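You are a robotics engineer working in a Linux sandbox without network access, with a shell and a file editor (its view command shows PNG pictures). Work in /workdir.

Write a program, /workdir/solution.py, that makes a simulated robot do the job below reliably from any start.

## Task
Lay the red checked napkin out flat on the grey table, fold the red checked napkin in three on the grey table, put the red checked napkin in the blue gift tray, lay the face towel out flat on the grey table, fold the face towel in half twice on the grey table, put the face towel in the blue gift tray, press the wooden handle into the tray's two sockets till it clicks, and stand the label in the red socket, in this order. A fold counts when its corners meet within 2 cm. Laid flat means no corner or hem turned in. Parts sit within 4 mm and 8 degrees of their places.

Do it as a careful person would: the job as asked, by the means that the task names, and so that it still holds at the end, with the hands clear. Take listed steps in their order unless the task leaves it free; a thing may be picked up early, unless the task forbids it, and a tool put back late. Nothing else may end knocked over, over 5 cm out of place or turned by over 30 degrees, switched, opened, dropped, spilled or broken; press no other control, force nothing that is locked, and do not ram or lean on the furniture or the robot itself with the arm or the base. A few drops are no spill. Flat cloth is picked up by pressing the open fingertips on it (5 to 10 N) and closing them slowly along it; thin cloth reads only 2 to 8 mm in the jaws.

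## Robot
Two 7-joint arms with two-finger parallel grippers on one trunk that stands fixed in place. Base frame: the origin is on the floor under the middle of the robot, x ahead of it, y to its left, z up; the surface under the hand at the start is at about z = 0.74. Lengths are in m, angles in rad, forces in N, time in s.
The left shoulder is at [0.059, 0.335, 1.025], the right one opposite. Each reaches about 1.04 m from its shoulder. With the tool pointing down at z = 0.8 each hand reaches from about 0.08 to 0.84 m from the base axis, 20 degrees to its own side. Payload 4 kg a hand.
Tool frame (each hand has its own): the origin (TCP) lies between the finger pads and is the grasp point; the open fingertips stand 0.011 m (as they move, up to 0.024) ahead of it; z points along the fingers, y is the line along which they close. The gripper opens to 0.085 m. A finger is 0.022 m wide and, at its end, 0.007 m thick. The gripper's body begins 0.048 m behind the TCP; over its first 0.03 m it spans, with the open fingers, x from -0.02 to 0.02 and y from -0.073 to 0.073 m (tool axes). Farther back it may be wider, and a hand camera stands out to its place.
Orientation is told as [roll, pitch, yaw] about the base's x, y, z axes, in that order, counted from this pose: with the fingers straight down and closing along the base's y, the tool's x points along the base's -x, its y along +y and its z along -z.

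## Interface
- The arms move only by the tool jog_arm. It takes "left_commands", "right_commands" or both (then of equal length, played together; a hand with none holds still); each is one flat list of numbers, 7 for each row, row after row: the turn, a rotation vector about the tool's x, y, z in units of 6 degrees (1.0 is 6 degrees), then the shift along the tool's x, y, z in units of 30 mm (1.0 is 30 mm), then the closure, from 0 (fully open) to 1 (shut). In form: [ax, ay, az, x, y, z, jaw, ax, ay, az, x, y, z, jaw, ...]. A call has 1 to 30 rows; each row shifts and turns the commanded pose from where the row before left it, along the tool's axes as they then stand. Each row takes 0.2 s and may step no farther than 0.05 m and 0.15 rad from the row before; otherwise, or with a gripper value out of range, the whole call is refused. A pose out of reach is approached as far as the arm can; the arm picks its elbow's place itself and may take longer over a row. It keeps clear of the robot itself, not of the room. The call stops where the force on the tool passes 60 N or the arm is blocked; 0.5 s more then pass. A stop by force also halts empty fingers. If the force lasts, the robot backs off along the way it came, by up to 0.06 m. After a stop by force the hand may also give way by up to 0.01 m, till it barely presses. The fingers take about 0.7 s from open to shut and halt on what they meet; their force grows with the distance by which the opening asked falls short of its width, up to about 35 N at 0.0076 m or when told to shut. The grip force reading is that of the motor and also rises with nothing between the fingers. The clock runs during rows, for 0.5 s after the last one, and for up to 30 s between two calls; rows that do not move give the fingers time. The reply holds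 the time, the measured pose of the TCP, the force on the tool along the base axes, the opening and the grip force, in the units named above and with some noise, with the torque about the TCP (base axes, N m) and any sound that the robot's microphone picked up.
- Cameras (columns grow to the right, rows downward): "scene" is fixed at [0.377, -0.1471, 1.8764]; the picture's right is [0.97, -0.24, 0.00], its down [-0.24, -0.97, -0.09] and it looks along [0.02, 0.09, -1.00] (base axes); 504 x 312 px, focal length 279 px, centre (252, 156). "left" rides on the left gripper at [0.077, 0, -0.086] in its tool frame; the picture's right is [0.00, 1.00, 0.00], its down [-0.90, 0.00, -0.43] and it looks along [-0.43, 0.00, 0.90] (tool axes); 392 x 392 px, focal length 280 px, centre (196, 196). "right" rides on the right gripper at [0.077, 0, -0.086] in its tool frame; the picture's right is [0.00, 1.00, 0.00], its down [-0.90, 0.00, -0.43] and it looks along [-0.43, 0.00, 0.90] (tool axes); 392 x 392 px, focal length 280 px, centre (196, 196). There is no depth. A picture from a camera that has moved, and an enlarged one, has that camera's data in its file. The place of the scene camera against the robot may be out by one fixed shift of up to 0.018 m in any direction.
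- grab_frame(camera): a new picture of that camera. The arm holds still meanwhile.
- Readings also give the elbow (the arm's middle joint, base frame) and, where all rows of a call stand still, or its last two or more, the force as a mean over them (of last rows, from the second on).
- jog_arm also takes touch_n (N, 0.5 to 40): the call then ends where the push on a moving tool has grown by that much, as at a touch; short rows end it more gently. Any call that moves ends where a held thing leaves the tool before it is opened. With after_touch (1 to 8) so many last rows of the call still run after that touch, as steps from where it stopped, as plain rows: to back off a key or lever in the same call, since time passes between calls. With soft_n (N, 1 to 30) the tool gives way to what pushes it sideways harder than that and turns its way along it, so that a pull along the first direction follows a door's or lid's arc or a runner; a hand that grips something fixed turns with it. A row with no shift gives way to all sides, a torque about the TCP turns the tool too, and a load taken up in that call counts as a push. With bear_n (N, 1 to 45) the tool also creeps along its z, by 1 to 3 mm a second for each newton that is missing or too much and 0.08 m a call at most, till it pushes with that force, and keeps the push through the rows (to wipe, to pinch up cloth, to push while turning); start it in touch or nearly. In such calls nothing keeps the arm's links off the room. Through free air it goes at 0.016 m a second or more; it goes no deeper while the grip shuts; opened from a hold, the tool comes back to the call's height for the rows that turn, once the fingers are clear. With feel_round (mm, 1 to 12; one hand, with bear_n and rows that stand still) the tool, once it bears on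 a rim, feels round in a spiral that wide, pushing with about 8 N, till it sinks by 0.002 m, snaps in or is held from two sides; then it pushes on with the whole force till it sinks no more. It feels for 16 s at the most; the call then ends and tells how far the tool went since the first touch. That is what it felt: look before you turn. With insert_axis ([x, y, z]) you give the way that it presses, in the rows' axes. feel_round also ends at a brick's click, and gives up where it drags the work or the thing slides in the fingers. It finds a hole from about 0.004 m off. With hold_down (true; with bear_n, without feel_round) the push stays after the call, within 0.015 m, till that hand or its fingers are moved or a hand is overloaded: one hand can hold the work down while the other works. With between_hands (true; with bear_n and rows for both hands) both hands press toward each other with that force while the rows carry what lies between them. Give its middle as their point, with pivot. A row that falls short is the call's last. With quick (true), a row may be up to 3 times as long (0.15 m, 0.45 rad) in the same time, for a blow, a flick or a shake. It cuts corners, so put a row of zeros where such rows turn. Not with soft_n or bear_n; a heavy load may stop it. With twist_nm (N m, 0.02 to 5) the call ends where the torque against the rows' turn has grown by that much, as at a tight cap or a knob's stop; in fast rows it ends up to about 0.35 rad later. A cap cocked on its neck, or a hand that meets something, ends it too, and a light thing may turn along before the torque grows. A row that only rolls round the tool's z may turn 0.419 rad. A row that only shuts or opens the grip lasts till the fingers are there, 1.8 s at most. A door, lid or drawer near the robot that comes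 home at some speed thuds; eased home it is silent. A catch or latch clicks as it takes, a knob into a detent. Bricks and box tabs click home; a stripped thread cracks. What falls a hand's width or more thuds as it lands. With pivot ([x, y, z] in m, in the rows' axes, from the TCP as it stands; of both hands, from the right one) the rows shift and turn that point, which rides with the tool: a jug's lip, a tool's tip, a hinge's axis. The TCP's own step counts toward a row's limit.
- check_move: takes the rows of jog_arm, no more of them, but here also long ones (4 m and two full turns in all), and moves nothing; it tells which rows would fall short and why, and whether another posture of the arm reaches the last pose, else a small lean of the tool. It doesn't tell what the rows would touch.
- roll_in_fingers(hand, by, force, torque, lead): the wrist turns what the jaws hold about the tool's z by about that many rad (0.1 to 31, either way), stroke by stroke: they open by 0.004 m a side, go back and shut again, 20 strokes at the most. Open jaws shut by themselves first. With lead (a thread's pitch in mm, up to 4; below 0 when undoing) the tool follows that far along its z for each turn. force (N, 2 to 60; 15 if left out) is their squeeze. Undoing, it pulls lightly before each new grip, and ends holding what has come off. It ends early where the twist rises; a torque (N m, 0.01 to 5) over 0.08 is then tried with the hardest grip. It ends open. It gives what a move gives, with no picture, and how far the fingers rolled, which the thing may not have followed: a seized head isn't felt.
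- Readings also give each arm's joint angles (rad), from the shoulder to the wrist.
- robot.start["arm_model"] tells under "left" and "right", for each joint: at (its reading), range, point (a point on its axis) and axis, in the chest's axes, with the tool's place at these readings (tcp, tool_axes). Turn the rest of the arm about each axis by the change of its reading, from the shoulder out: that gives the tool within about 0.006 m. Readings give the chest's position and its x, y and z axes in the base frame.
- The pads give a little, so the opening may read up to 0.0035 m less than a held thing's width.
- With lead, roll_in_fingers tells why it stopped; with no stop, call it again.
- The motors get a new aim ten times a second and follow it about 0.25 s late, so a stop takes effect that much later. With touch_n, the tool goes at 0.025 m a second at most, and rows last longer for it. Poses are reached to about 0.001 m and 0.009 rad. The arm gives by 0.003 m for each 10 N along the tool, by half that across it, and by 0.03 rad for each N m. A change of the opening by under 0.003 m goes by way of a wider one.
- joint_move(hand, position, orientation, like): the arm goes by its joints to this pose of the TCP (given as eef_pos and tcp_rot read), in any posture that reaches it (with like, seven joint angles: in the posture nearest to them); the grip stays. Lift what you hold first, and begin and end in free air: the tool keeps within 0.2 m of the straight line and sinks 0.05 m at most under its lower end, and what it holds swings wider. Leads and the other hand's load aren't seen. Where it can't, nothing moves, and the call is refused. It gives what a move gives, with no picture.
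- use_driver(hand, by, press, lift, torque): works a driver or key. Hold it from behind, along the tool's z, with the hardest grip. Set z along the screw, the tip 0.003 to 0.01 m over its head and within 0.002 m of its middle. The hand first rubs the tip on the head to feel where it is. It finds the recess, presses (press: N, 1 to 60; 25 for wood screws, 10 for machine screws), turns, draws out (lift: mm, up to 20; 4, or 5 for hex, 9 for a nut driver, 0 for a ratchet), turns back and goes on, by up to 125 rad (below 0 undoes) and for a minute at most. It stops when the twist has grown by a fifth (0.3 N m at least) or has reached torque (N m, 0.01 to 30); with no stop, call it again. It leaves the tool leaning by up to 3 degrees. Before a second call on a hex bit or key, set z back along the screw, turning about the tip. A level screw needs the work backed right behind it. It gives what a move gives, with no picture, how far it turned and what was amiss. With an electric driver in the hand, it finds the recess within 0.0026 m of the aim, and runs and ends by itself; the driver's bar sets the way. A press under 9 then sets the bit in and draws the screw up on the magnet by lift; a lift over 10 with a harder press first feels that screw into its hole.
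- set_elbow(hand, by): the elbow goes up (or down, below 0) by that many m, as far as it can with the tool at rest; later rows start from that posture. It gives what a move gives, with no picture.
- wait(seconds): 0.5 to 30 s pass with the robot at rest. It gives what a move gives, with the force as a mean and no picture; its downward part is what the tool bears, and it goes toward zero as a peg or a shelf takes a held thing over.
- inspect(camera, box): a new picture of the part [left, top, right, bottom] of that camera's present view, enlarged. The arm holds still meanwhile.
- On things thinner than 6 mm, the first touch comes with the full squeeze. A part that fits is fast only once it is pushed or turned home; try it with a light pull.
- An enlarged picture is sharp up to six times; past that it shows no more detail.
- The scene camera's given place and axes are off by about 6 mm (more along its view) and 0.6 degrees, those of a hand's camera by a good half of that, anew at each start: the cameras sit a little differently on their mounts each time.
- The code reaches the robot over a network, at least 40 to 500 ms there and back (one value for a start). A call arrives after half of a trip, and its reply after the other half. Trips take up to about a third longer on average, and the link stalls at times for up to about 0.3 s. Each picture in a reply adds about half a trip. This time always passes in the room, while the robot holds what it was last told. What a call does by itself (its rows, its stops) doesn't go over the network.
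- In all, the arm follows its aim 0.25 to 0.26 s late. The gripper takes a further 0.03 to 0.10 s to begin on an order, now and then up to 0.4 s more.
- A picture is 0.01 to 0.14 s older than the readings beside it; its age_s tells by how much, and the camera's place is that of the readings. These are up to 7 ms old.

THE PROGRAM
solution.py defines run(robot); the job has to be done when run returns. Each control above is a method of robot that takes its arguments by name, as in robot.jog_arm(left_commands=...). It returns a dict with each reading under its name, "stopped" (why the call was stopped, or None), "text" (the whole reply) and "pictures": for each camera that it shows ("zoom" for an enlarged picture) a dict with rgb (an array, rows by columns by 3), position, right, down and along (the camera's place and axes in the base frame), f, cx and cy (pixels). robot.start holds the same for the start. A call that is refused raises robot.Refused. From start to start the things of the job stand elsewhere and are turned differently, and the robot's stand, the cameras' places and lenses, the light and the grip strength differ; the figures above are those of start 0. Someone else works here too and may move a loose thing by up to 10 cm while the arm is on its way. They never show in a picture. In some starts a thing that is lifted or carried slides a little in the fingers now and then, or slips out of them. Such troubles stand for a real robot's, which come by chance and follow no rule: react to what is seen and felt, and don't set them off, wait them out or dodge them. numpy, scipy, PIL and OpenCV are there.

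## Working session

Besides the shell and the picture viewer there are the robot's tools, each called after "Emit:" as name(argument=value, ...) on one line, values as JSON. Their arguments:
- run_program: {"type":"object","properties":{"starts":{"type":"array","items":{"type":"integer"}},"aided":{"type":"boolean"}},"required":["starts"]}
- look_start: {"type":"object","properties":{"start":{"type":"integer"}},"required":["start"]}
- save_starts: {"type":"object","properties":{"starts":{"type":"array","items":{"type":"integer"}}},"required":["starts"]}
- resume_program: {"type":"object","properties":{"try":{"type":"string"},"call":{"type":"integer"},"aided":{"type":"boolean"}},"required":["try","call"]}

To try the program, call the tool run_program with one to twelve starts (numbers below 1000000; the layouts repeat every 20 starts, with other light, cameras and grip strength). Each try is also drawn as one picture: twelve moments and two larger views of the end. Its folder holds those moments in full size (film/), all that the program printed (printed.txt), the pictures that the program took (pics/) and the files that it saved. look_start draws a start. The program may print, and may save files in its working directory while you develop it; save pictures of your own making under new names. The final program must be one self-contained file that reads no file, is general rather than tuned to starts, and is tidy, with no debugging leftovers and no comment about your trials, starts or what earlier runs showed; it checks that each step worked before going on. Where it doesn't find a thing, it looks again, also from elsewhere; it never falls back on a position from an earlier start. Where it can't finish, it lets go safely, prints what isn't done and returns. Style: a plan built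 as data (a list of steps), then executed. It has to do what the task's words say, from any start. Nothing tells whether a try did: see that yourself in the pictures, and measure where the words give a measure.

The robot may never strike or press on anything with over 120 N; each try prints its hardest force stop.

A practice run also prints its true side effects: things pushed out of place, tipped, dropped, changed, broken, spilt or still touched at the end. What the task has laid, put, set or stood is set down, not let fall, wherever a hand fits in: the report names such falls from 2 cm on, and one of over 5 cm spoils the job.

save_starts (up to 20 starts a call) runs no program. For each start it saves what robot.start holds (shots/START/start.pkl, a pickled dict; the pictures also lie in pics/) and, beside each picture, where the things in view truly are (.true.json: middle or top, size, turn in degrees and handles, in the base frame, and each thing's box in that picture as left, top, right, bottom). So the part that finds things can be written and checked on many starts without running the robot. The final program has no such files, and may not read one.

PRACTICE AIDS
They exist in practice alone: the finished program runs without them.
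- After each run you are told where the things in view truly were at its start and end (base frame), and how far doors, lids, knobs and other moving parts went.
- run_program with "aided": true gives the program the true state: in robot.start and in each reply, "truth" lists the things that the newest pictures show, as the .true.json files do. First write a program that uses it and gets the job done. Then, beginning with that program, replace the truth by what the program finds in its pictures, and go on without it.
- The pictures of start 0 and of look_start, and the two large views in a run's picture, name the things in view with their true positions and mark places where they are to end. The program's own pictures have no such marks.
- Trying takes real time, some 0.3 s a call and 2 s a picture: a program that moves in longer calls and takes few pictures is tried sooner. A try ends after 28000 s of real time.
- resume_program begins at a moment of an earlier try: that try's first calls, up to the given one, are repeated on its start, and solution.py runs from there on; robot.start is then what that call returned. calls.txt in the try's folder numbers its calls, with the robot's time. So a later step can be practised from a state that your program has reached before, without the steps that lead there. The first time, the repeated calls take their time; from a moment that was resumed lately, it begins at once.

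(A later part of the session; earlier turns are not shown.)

Emit:
run_program(starts=[161,164,165,167,170,171,172,177,175,178,179,169])

```text
start 161: the program ran to its end; ended at 1864 s after 944 calls; force stops 0; side effects: none; picture: runs/032_start161/film.png
truly, at the start (base frame, m): red checked napkin middle [0.41, 0.22, 0.767]; grey table top [0.605, -0.1, 0.74], turned -90.0 degrees; blue gift tray top [0.5, -0.415, 0.743], turned -90.0 degrees; face towel middle [0.636, 0.224, 0.761]; label middle [0.631, 0.026, 0.79], turned -80.0 degrees; tray handle middle [0.655, -0.131, 0.819], turned -80.0 degrees; trimmings holder middle [0.654, -0.107, 0.752], turned -80.0 degrees; gift tray middle [0.492, -0.415, 0.769], turned -90.0 degrees; woven table mat middle [0.403, 0.22, 0.741], turned -96.0 degrees; woven table mat middle [0.625, 0.217, 0.741], turned -93.0 degrees
truly, at the end (base frame, m): red checked napkin middle [0.49, -0.418, 0.747]; grey table top [0.605, -0.1, 0.74], turned -90.0 degrees; blue gift tray top [0.505, -0.413, 0.743], turned -92.0 degrees; face towel middle [0.51, -0.418, 0.759]; label middle [0.32, -0.406, 0.813], turned -91.0 degrees; tray handle middle [0.505, -0.413, 0.834], turned -92.0 degrees; gift tray middle [0.497, -0.413, 0.769], turned -92.0 degrees; woven table mat middle [0.403, 0.22, 0.741], turned -96.0 degrees; woven table mat middle [0.624, 0.223, 0.741], turned -94.0 degrees
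Could not put the red checked napkin in the tray: the corners of the red checked napkin do not meet.

start 164: the program ran to its end; ended at 2490 s after 1210 calls; force stops 18, the hardest at 89 N; side effects: none; picture: runs/032_start164/film.png
truly, at the start (base frame, m): red checked napkin middle [0.412, 0.219, 0.768]; grey table top [0.605, -0.1, 0.74], turned -90.0 degrees; blue gift tray top [0.5, -0.415, 0.743], turned -90.0 degrees; face towel middle [0.636, 0.223, 0.76]; label middle [0.588, 0.031, 0.79], turned -76.0 degrees; tray handle middle [0.623, -0.124, 0.819], turned -76.0 degrees; woven table mat middle [0.398, 0.238, 0.741], turned -82.0 degrees; gift tray middle [0.492, -0.415, 0.769], turned -90.0 degrees; trimmings holder middle [0.62, -0.1, 0.752], turned -76.0 degrees; woven table mat middle [0.648, 0.201, 0.741], turned -81.0 degrees
truly, at the end (base frame, m): red checked napkin middle [0.693, -0.373, 0.748]; grey table top [0.605, -0.1, 0.74], turned -90.0 degrees; blue gift tray top [0.641, -0.404, 0.743], turned -92.0 degrees; face towel middle [0.721, -0.38, 0.76]; label middle [0.624, -0.329, 0.746], turned 105.0 degrees; tray handle middle [0.641, -0.404, 0.834], turned -92.0 degrees; woven table mat middle [0.399, 0.238, 0.741], turned -82.0 degrees; gift tray middle [0.633, -0.404, 0.769], turned -92.0 degrees
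Could not fold the red checked napkin in three: the corners of the red checked napkin do not meet.
Could not stand the label in the red socket: the label slipped out of the fingers.
Could not stand the label in the red socket: the label is not to be picked up again.
Could not stand the label in the red socket: the label is not to be picked up again.
Could not stand the label in the red socket: the label is not to be picked up again.
Could not stand the label in the red socket: the label is not to be picked up again.
Not done: stand the label in the red socket.

start 165: the program ran to its end; ended at 2468 s after 1188 calls; force stops 0; side effects: none; picture: runs/032_start165/film.png
truly, at the start (base frame, m): red checked napkin middle [0.413, 0.225, 0.768]; grey table top [0.605, -0.1, 0.74], turned -90.0 degrees; blue gift tray top [0.5, -0.415, 0.743], turned -90.0 degrees; face towel middle [0.636, 0.222, 0.76]; label middle [0.663, 0.043, 0.79], turned -114.0 degrees; tray handle middle [0.597, -0.102, 0.819], turned -114.0 degrees; woven table mat middle [0.595, 0.257, 0.741], turned -91.0 degrees; woven table mat middle [0.383, 0.155, 0.741], turned -89.0 degrees; trimmings holder middle [0.609, -0.081, 0.752], turned -114.0 degrees; gift tray middle [0.492, -0.415, 0.769], turned -90.0 degrees
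truly, at the end (base frame, m): red checked napkin middle [0.509, -0.094, 0.747]; grey table top [0.605, -0.1, 0.74], turned -90.0 degrees; blue gift tray top [0.497, -0.407, 0.743], turned -92.0 degrees; face towel middle [0.636, 0.222, 0.76]; label middle [0.664, 0.042, 0.79], turned -109.0 degrees; tray handle middle [0.592, -0.102, 0.818], turned -113.0 degrees; gift tray middle [0.489, -0.407, 0.769], turned -92.0 degrees; woven table mat middle [0.595, 0.257, 0.741], turned -91.0 degrees; woven table mat middle [0.383, 0.155, 0.741], turned -89.0 degrees
Could not put the red checked napkin in the tray: the corners of the red checked napkin do not meet.
Could not put the red checked napkin in the tray: the corners of the red checked napkin do not meet.
Could not put the red checked napkin in the tray: the corners of the red checked napkin do not meet.
Could not lay the red checked napkin out flat: the red checked napkin does not come to lie flat.
Not done: lay the red checked napkin out flat; fold the red checked napkin in three; put the red checked napkin in the tray; lay the face towel out flat; fold the face towel in half; fold the face towel in half again; put the face towel in the tray; slide the holder within reach; press the wooden handle into the tray's sockets; stand the label in the red socket.

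start 167: the program ran to its end; ended at 1702 s after 1007 calls; force stops 0; side effects: none; picture: runs/032_start167/film.png
truly, at the start (base frame, m): red checked napkin middle [0.401, 0.225, 0.764]; grey table top [0.605, -0.1, 0.74], turned -90.0 degrees; blue gift tray top [0.5, -0.415, 0.743], turned -90.0 degrees; face towel middle [0.636, 0.224, 0.762]; label middle [0.648, 0.065, 0.79], turned -92.0 degrees; tray handle middle [0.638, -0.094, 0.819], turned -92.0 degrees; gift tray middle [0.492, -0.415, 0.769], turned -90.0 degrees; woven table mat middle [0.387, 0.127, 0.741], turned -90.0 degrees; woven table mat middle [0.651, 0.221, 0.741], turned -98.0 degrees; trimmings holder middle [0.642, -0.07, 0.752], turned -92.0 degrees
truly, at the end (base frame, m): red checked napkin middle [0.539, -0.341, 0.761]; grey table top [0.605, -0.1, 0.74], turned -90.0 degrees; blue gift tray top [0.565, -0.341, 0.76], turned -39.0 degrees; face towel middle [0.565, -0.308, 0.778]; label middle [0.478, -0.378, 0.756], turned -131.0 degrees; tray handle middle [0.559, -0.348, 0.851], turned -39.0 degrees; gift tray middle [0.559, -0.349, 0.785], turned -39.0 degrees; woven table mat middle [0.386, 0.136, 0.741], turned -89.0 degrees; woven table mat middle [0.651, 0.222, 0.741], turned -98.0 degrees
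Could not fold the red checked napkin in three: the corners of the red checked napkin do not meet.
Could not stand the label in the red socket: the label slipped out of the fingers.
Could not stand the label in the red socket: the label is nowhere to be seen.
Could not stand the label in the red socket: the label is nowhere to be seen.
Could not stand the label in the red socket: the label is nowhere to be seen.
Could not stand the label in the red socket: the label is nowhere to be seen.
Could not stand the label in the red socket: the label is nowhere to be seen.
Could not stand the label in the red socket: the label is nowhere to be seen.
Could not stand the label in the red socket: the holder is nowhere to be seen.
Could not slide the holder back to its place: the holder is nowhere to be seen.
Not done: stand the label in the red socket; slide the holder back to its place.

start 170: the program ran to its end; ended at 1152 s after 589 calls; force stops 0; side effects: none; picture: runs/032_start170/film.png
truly, at the start (base frame, m): red checked napkin middle [0.405, 0.227, 0.764]; grey table top [0.605, -0.1, 0.74], turned -90.0 degrees; blue gift tray top [0.5, -0.415, 0.743], turned -90.0 degrees; face towel middle [0.636, 0.223, 0.759]; label middle [0.565, 0.017, 0.79], turned -86.0 degrees; tray handle middle [0.572, -0.142, 0.819], turned -86.0 degrees; trimmings holder middle [0.573, -0.117, 0.752], turned -86.0 degrees; woven table mat middle [0.389, 0.226, 0.741], turned -94.0 degrees; gift tray middle [0.492, -0.415, 0.769], turned -90.0 degrees; woven table mat middle [0.643, 0.23, 0.741], turned -81.0 degrees
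truly, at the end (base frame, m): red checked napkin middle [0.478, -0.42, 0.746]; grey table top [0.605, -0.1, 0.74], turned -90.0 degrees; blue gift tray top [0.498, -0.413, 0.743], turned -91.0 degrees; face towel middle [0.515, -0.419, 0.759]; label middle [0.312, -0.41, 0.813], turned -91.0 degrees; tray handle middle [0.498, -0.413, 0.834], turned -91.0 degrees; gift tray middle [0.49, -0.413, 0.769], turned -91.0 degrees; woven table mat middle [0.389, 0.226, 0.741], turned -93.0 degrees; woven table mat middle [0.644, 0.231, 0.741], turned -80.0 degrees
Could not fold the face towel in half: the corners of the face towel do not meet.

start 171: the program ran to its end; ended at 2450 s after 1472 calls; force stops 0; side effects: none; picture: runs/032_start171/film.png
truly, at the start (base frame, m): red checked napkin middle [0.412, 0.22, 0.769]; grey table top [0.605, -0.1, 0.74], turned -90.0 degrees; blue gift tray top [0.5, -0.415, 0.743], turned -90.0 degrees; face towel middle [0.636, 0.224, 0.762]; label middle [0.628, 0.027, 0.79], turned -95.0 degrees; tray handle middle [0.611, -0.131, 0.819], turned -95.0 degrees; gift tray middle [0.492, -0.415, 0.769], turned -90.0 degrees; woven table mat middle [0.393, 0.189, 0.741], turned -97.0 degrees; woven table mat middle [0.618, 0.228, 0.741], turned -86.0 degrees; trimmings holder middle [0.616, -0.107, 0.752], turned -95.0 degrees
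truly, at the end (base frame, m): red checked napkin middle [0.529, -0.298, 0.763]; grey table top [0.605, -0.1, 0.74], turned -90.0 degrees; blue gift tray top [0.557, -0.296, 0.761], turned -101.0 degrees; face towel middle [0.563, -0.32, 0.774]; label middle [0.484, -0.262, 0.775], turned 6.0 degrees; tray handle middle [0.554, -0.313, 0.851], turned 79.0 degrees; gift tray middle [0.549, -0.299, 0.786], turned -101.0 degrees; woven table mat middle [0.391, 0.188, 0.741], turned -96.0 degrees; woven table mat middle [0.62, 0.228, 0.741], turned -85.0 degrees
Could not fold the face towel in half again: the top layer of the face towel falls short.
Could not press the wooden handle into the tray's sockets: the wooden handle slipped out of the fingers.
Could not press the wooden handle into the tray's sockets: the wooden handle slipped out of the fingers.
Could not stand the label in the red socket: the label slipped out of the fingers.
Could not stand the label in the red socket: the label slipped out of the fingers.
Could not stand the label in the red socket: the holder is nowhere to be seen.
Could not stand the label in the red socket: the holder is nowhere to be seen.
Could not stand the label in the red socket: the holder is nowhere to be seen.
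Could not stand the label in the red socket: the holder is nowhere to be seen.
Could not stand the label in the red socket: the holder is nowhere to be seen.
Could not stand the label in the red socket: the holder is nowhere to be seen.
Could not slide the holder back to its place: the holder is nowhere to be seen.
Not done: stand the label in the red socket; slide the holder back to its place.

start 172: the program ran to its end; ended at 1243 s after 651 calls; force stops 0; side effects: none; picture: runs/032_start172/film.png
truly, at the start (base frame, m): red checked napkin middle [0.412, 0.22, 0.766]; grey table top [0.605, -0.1, 0.74], turned -90.0 degrees; blue gift tray top [0.5, -0.415, 0.743], turned -90.0 degrees; face towel middle [0.635, 0.224, 0.761]; label middle [0.728, 0.026, 0.79], turned -92.0 degrees; tray handle middle [0.719, -0.133, 0.819], turned -92.0 degrees; woven table mat middle [0.402, 0.135, 0.741], turned -89.0 degrees; woven table mat middle [0.621, 0.204, 0.741], turned -85.0 degrees; gift tray middle [0.492, -0.415, 0.769], turned -90.0 degrees; trimmings holder middle [0.723, -0.109, 0.752], turned -92.0 degrees; woven caddy middle [0.84, 0.39, 0.795], turned -86.0 degrees
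truly, at the end (base frame, m): red checked napkin middle [0.476, -0.415, 0.747]; grey table top [0.605, -0.1, 0.74], turned -90.0 degrees; blue gift tray top [0.5, -0.414, 0.743], turned -90.0 degrees; face towel middle [0.51, -0.413, 0.76]; label middle [0.316, -0.414, 0.813], turned -90.0 degrees; tray handle middle [0.5, -0.414, 0.834], turned -90.0 degrees; gift tray middle [0.492, -0.414, 0.769], turned -90.0 degrees; woven table mat middle [0.402, 0.136, 0.741], turned -89.0 degrees; woven table mat middle [0.62, 0.206, 0.741], turned -85.0 degrees

start 177: the program ran to its end; ended at 1954 s after 1194 calls; force stops 0; side effects: none; picture: runs/032_start177/film.png
truly, at the start (base frame, m): red checked napkin middle [0.412, 0.218, 0.77]; grey table top [0.605, -0.1, 0.74], turned -90.0 degrees; blue gift tray top [0.5, -0.415, 0.743], turned -90.0 degrees; face towel middle [0.635, 0.224, 0.761]; label middle [0.631, 0.038, 0.79], turned -100.0 degrees; tray handle middle [0.602, -0.119, 0.819], turned -100.0 degrees; woven table mat middle [0.406, 0.152, 0.741], turned -89.0 degrees; trimmings holder middle [0.609, -0.095, 0.752], turned -100.0 degrees; woven table mat middle [0.628, 0.195, 0.741], turned -97.0 degrees; gift tray middle [0.492, -0.415, 0.769], turned -90.0 degrees
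truly, at the end (base frame, m): red checked napkin middle [0.305, -0.059, 0.748]; grey table top [0.605, -0.1, 0.74], turned -90.0 degrees; blue gift tray top [0.36, -0.027, 0.744], turned 90.0 degrees; face towel middle [0.273, -0.051, 0.761]; tray handle middle [0.36, -0.028, 0.836], turned 90.0 degrees; woven table mat middle [0.404, 0.152, 0.741], turned -89.0 degrees; woven table mat middle [0.628, 0.198, 0.741], turned -96.0 degrees
Could not fold the face towel in half: the top layer of the face towel falls short.
Could not stand the label in the red socket: the label slipped out of the fingers.
Could not stand the label in the red socket: the gift tray is nowhere to be seen.
Could not stand the label in the red socket: the gift tray is nowhere to be seen.
Could not stand the label in the red socket: the gift tray is nowhere to be seen.
Could not stand the label in the red socket: the gift tray is nowhere to be seen.
Could not stand the label in the red socket: the gift tray is nowhere to be seen.
Could not stand the label in the red socket: the gift tray is nowhere to be seen.
Could not stand the label in the red socket: the gift tray is nowhere to be seen.
Not done: stand the label in the red socket.

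start 175: the program ran to its end; ended at 1549 s after 750 calls; force stops 0; side effects: none; picture: runs/032_start175/film.png
truly, at the start (base frame, m): red checked napkin middle [0.41, 0.221, 0.769]; grey table top [0.605, -0.1, 0.74], turned -90.0 degrees; blue gift tray top [0.5, -0.415, 0.743], turned -90.0 degrees; face towel middle [0.635, 0.224, 0.762]; label middle [0.74, 0.037, 0.79], turned -107.0 degrees; tray handle middle [0.691, -0.114, 0.819], turned -107.0 degrees; woven table mat middle [0.386, 0.228, 0.741], turned -92.0 degrees; woven table mat middle [0.634, 0.209, 0.741], turned -108.0 degrees; trimmings holder middle [0.701, -0.092, 0.752], turned -107.0 degrees; gift tray middle [0.492, -0.415, 0.769], turned -90.0 degrees
truly, at the end (base frame, m): red checked napkin middle [0.488, -0.407, 0.746]; grey table top [0.605, -0.1, 0.74], turned -90.0 degrees; blue gift tray top [0.51, -0.411, 0.743], turned -91.0 degrees; face towel middle [0.515, -0.415, 0.759]; label middle [0.325, -0.407, 0.813], turned 89.0 degrees; tray handle middle [0.51, -0.411, 0.834], turned 89.0 degrees; gift tray middle [0.502, -0.411, 0.769], turned -91.0 degrees; woven table mat middle [0.386, 0.228, 0.741], turned -92.0 degrees; woven table mat middle [0.636, 0.21, 0.741], turned -109.0 degrees
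Could not fold the face towel in half: the top layer of the face towel falls short.
Could not press the wooden handle into the tray's sockets: the wooden handle slipped out of the fingers.
Could not stand the label in the red socket: the label slipped out of the fingers.

start 178: the program ran to its end; ended at 1544 s after 847 calls; force stops 0; side effects: none; picture: runs/032_start178/film.png
truly, at the start (base frame, m): red checked napkin middle [0.407, 0.22, 0.768]; grey table top [0.605, -0.1, 0.74], turned -90.0 degrees; blue gift tray top [0.5, -0.415, 0.743], turned -90.0 degrees; face towel middle [0.636, 0.224, 0.762]; label middle [0.607, 0.035, 0.79], turned -115.0 degrees; tray handle middle [0.537, -0.108, 0.819], turned -115.0 degrees; woven table mat middle [0.407, 0.2, 0.741], turned -89.0 degrees; woven table mat middle [0.631, 0.212, 0.741], turned -92.0 degrees; trimmings holder middle [0.55, -0.087, 0.752], turned -115.0 degrees; gift tray middle [0.492, -0.415, 0.769], turned -90.0 degrees
truly, at the end (base frame, m): red checked napkin middle [0.475, -0.407, 0.747]; grey table top [0.605, -0.1, 0.74], turned -90.0 degrees; blue gift tray top [0.496, -0.415, 0.743], turned -91.0 degrees; face towel middle [0.505, -0.419, 0.76]; label middle [0.312, -0.413, 0.813], turned -91.0 degrees; tray handle middle [0.496, -0.415, 0.834], turned -91.0 degrees; gift tray middle [0.488, -0.414, 0.769], turned -91.0 degrees; woven table mat middle [0.407, 0.2, 0.741], turned -89.0 degrees; woven table mat middle [0.63, 0.215, 0.741], turned -92.0 degrees
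Could not fold the face towel in half again: the top layer of the face towel falls short.

start 179: the program ran to its end; ended at 1347 s after 676 calls; force stops 0; side effects: none; picture: runs/032_start179/film.png
truly, at the start (base frame, m): red checked napkin middle [0.41, 0.222, 0.767]; grey table top [0.605, -0.1, 0.74], turned -90.0 degrees; blue gift tray top [0.5, -0.415, 0.743], turned -90.0 degrees; face towel middle [0.635, 0.224, 0.761]; label middle [0.732, 0.036, 0.79], turned -93.0 degrees; tray handle middle [0.72, -0.122, 0.819], turned -93.0 degrees; woven table mat middle [0.407, 0.258, 0.741], turned -88.0 degrees; woven table mat middle [0.634, 0.204, 0.741], turned -96.0 degrees; gift tray middle [0.492, -0.415, 0.769], turned -90.0 degrees; trimmings holder middle [0.724, -0.098, 0.752], turned -93.0 degrees
truly, at the end (base frame, m): red checked napkin middle [0.467, -0.417, 0.746]; grey table top [0.605, -0.1, 0.74], turned -90.0 degrees; blue gift tray top [0.495, -0.413, 0.743], turned -91.0 degrees; face towel middle [0.517, -0.416, 0.758]; label middle [0.31, -0.41, 0.813], turned -89.0 degrees; tray handle middle [0.495, -0.413, 0.834], turned -91.0 degrees; gift tray middle [0.487, -0.413, 0.769], turned -91.0 degrees; woven table mat middle [0.407, 0.258, 0.741], turned -88.0 degrees; woven table mat middle [0.633, 0.206, 0.741], turned -96.0 degrees
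Could not fold the red checked napkin in three: the corners of the red checked napkin do not meet.

start 169: the program ran to its end; ended at 1356 s after 722 calls; force stops 0; side effects: none; picture: runs/032_start169/film.png
truly, at the start (base frame, m): red checked napkin middle [0.409, 0.225, 0.765]; grey table top [0.605, -0.1, 0.74], turned -90.0 degrees; blue gift tray top [0.5, -0.415, 0.743], turned -90.0 degrees; face towel middle [0.636, 0.224, 0.762]; label middle [0.52, 0.059, 0.79], turned -75.0 degrees; tray handle middle [0.559, -0.095, 0.819], turned -75.0 degrees; woven table mat middle [0.403, 0.247, 0.741], turned -97.0 degrees; woven table mat middle [0.633, 0.237, 0.741], turned -92.0 degrees; trimmings holder middle [0.556, -0.071, 0.752], turned -75.0 degrees; gift tray middle [0.492, -0.415, 0.769], turned -90.0 degrees; woven caddy middle [0.84, 0.39, 0.795], turned -86.0 degrees
truly, at the end (base frame, m): red checked napkin middle [0.489, -0.409, 0.747]; grey table top [0.605, -0.1, 0.74], turned -90.0 degrees; blue gift tray top [0.5, -0.411, 0.743], turned -91.0 degrees; face towel middle [0.513, -0.411, 0.759]; label middle [0.314, -0.409, 0.814], turned -90.0 degrees; tray handle middle [0.5, -0.411, 0.834], turned -91.0 degrees; gift tray middle [0.492, -0.411, 0.769], turned -91.0 degrees; woven table mat middle [0.396, 0.247, 0.741], turned -94.0 degrees; woven table mat middle [0.635, 0.24, 0.741], turned -90.0 degrees
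Could not fold the red checked napkin in three: the corners of the red checked napkin do not meet.
```

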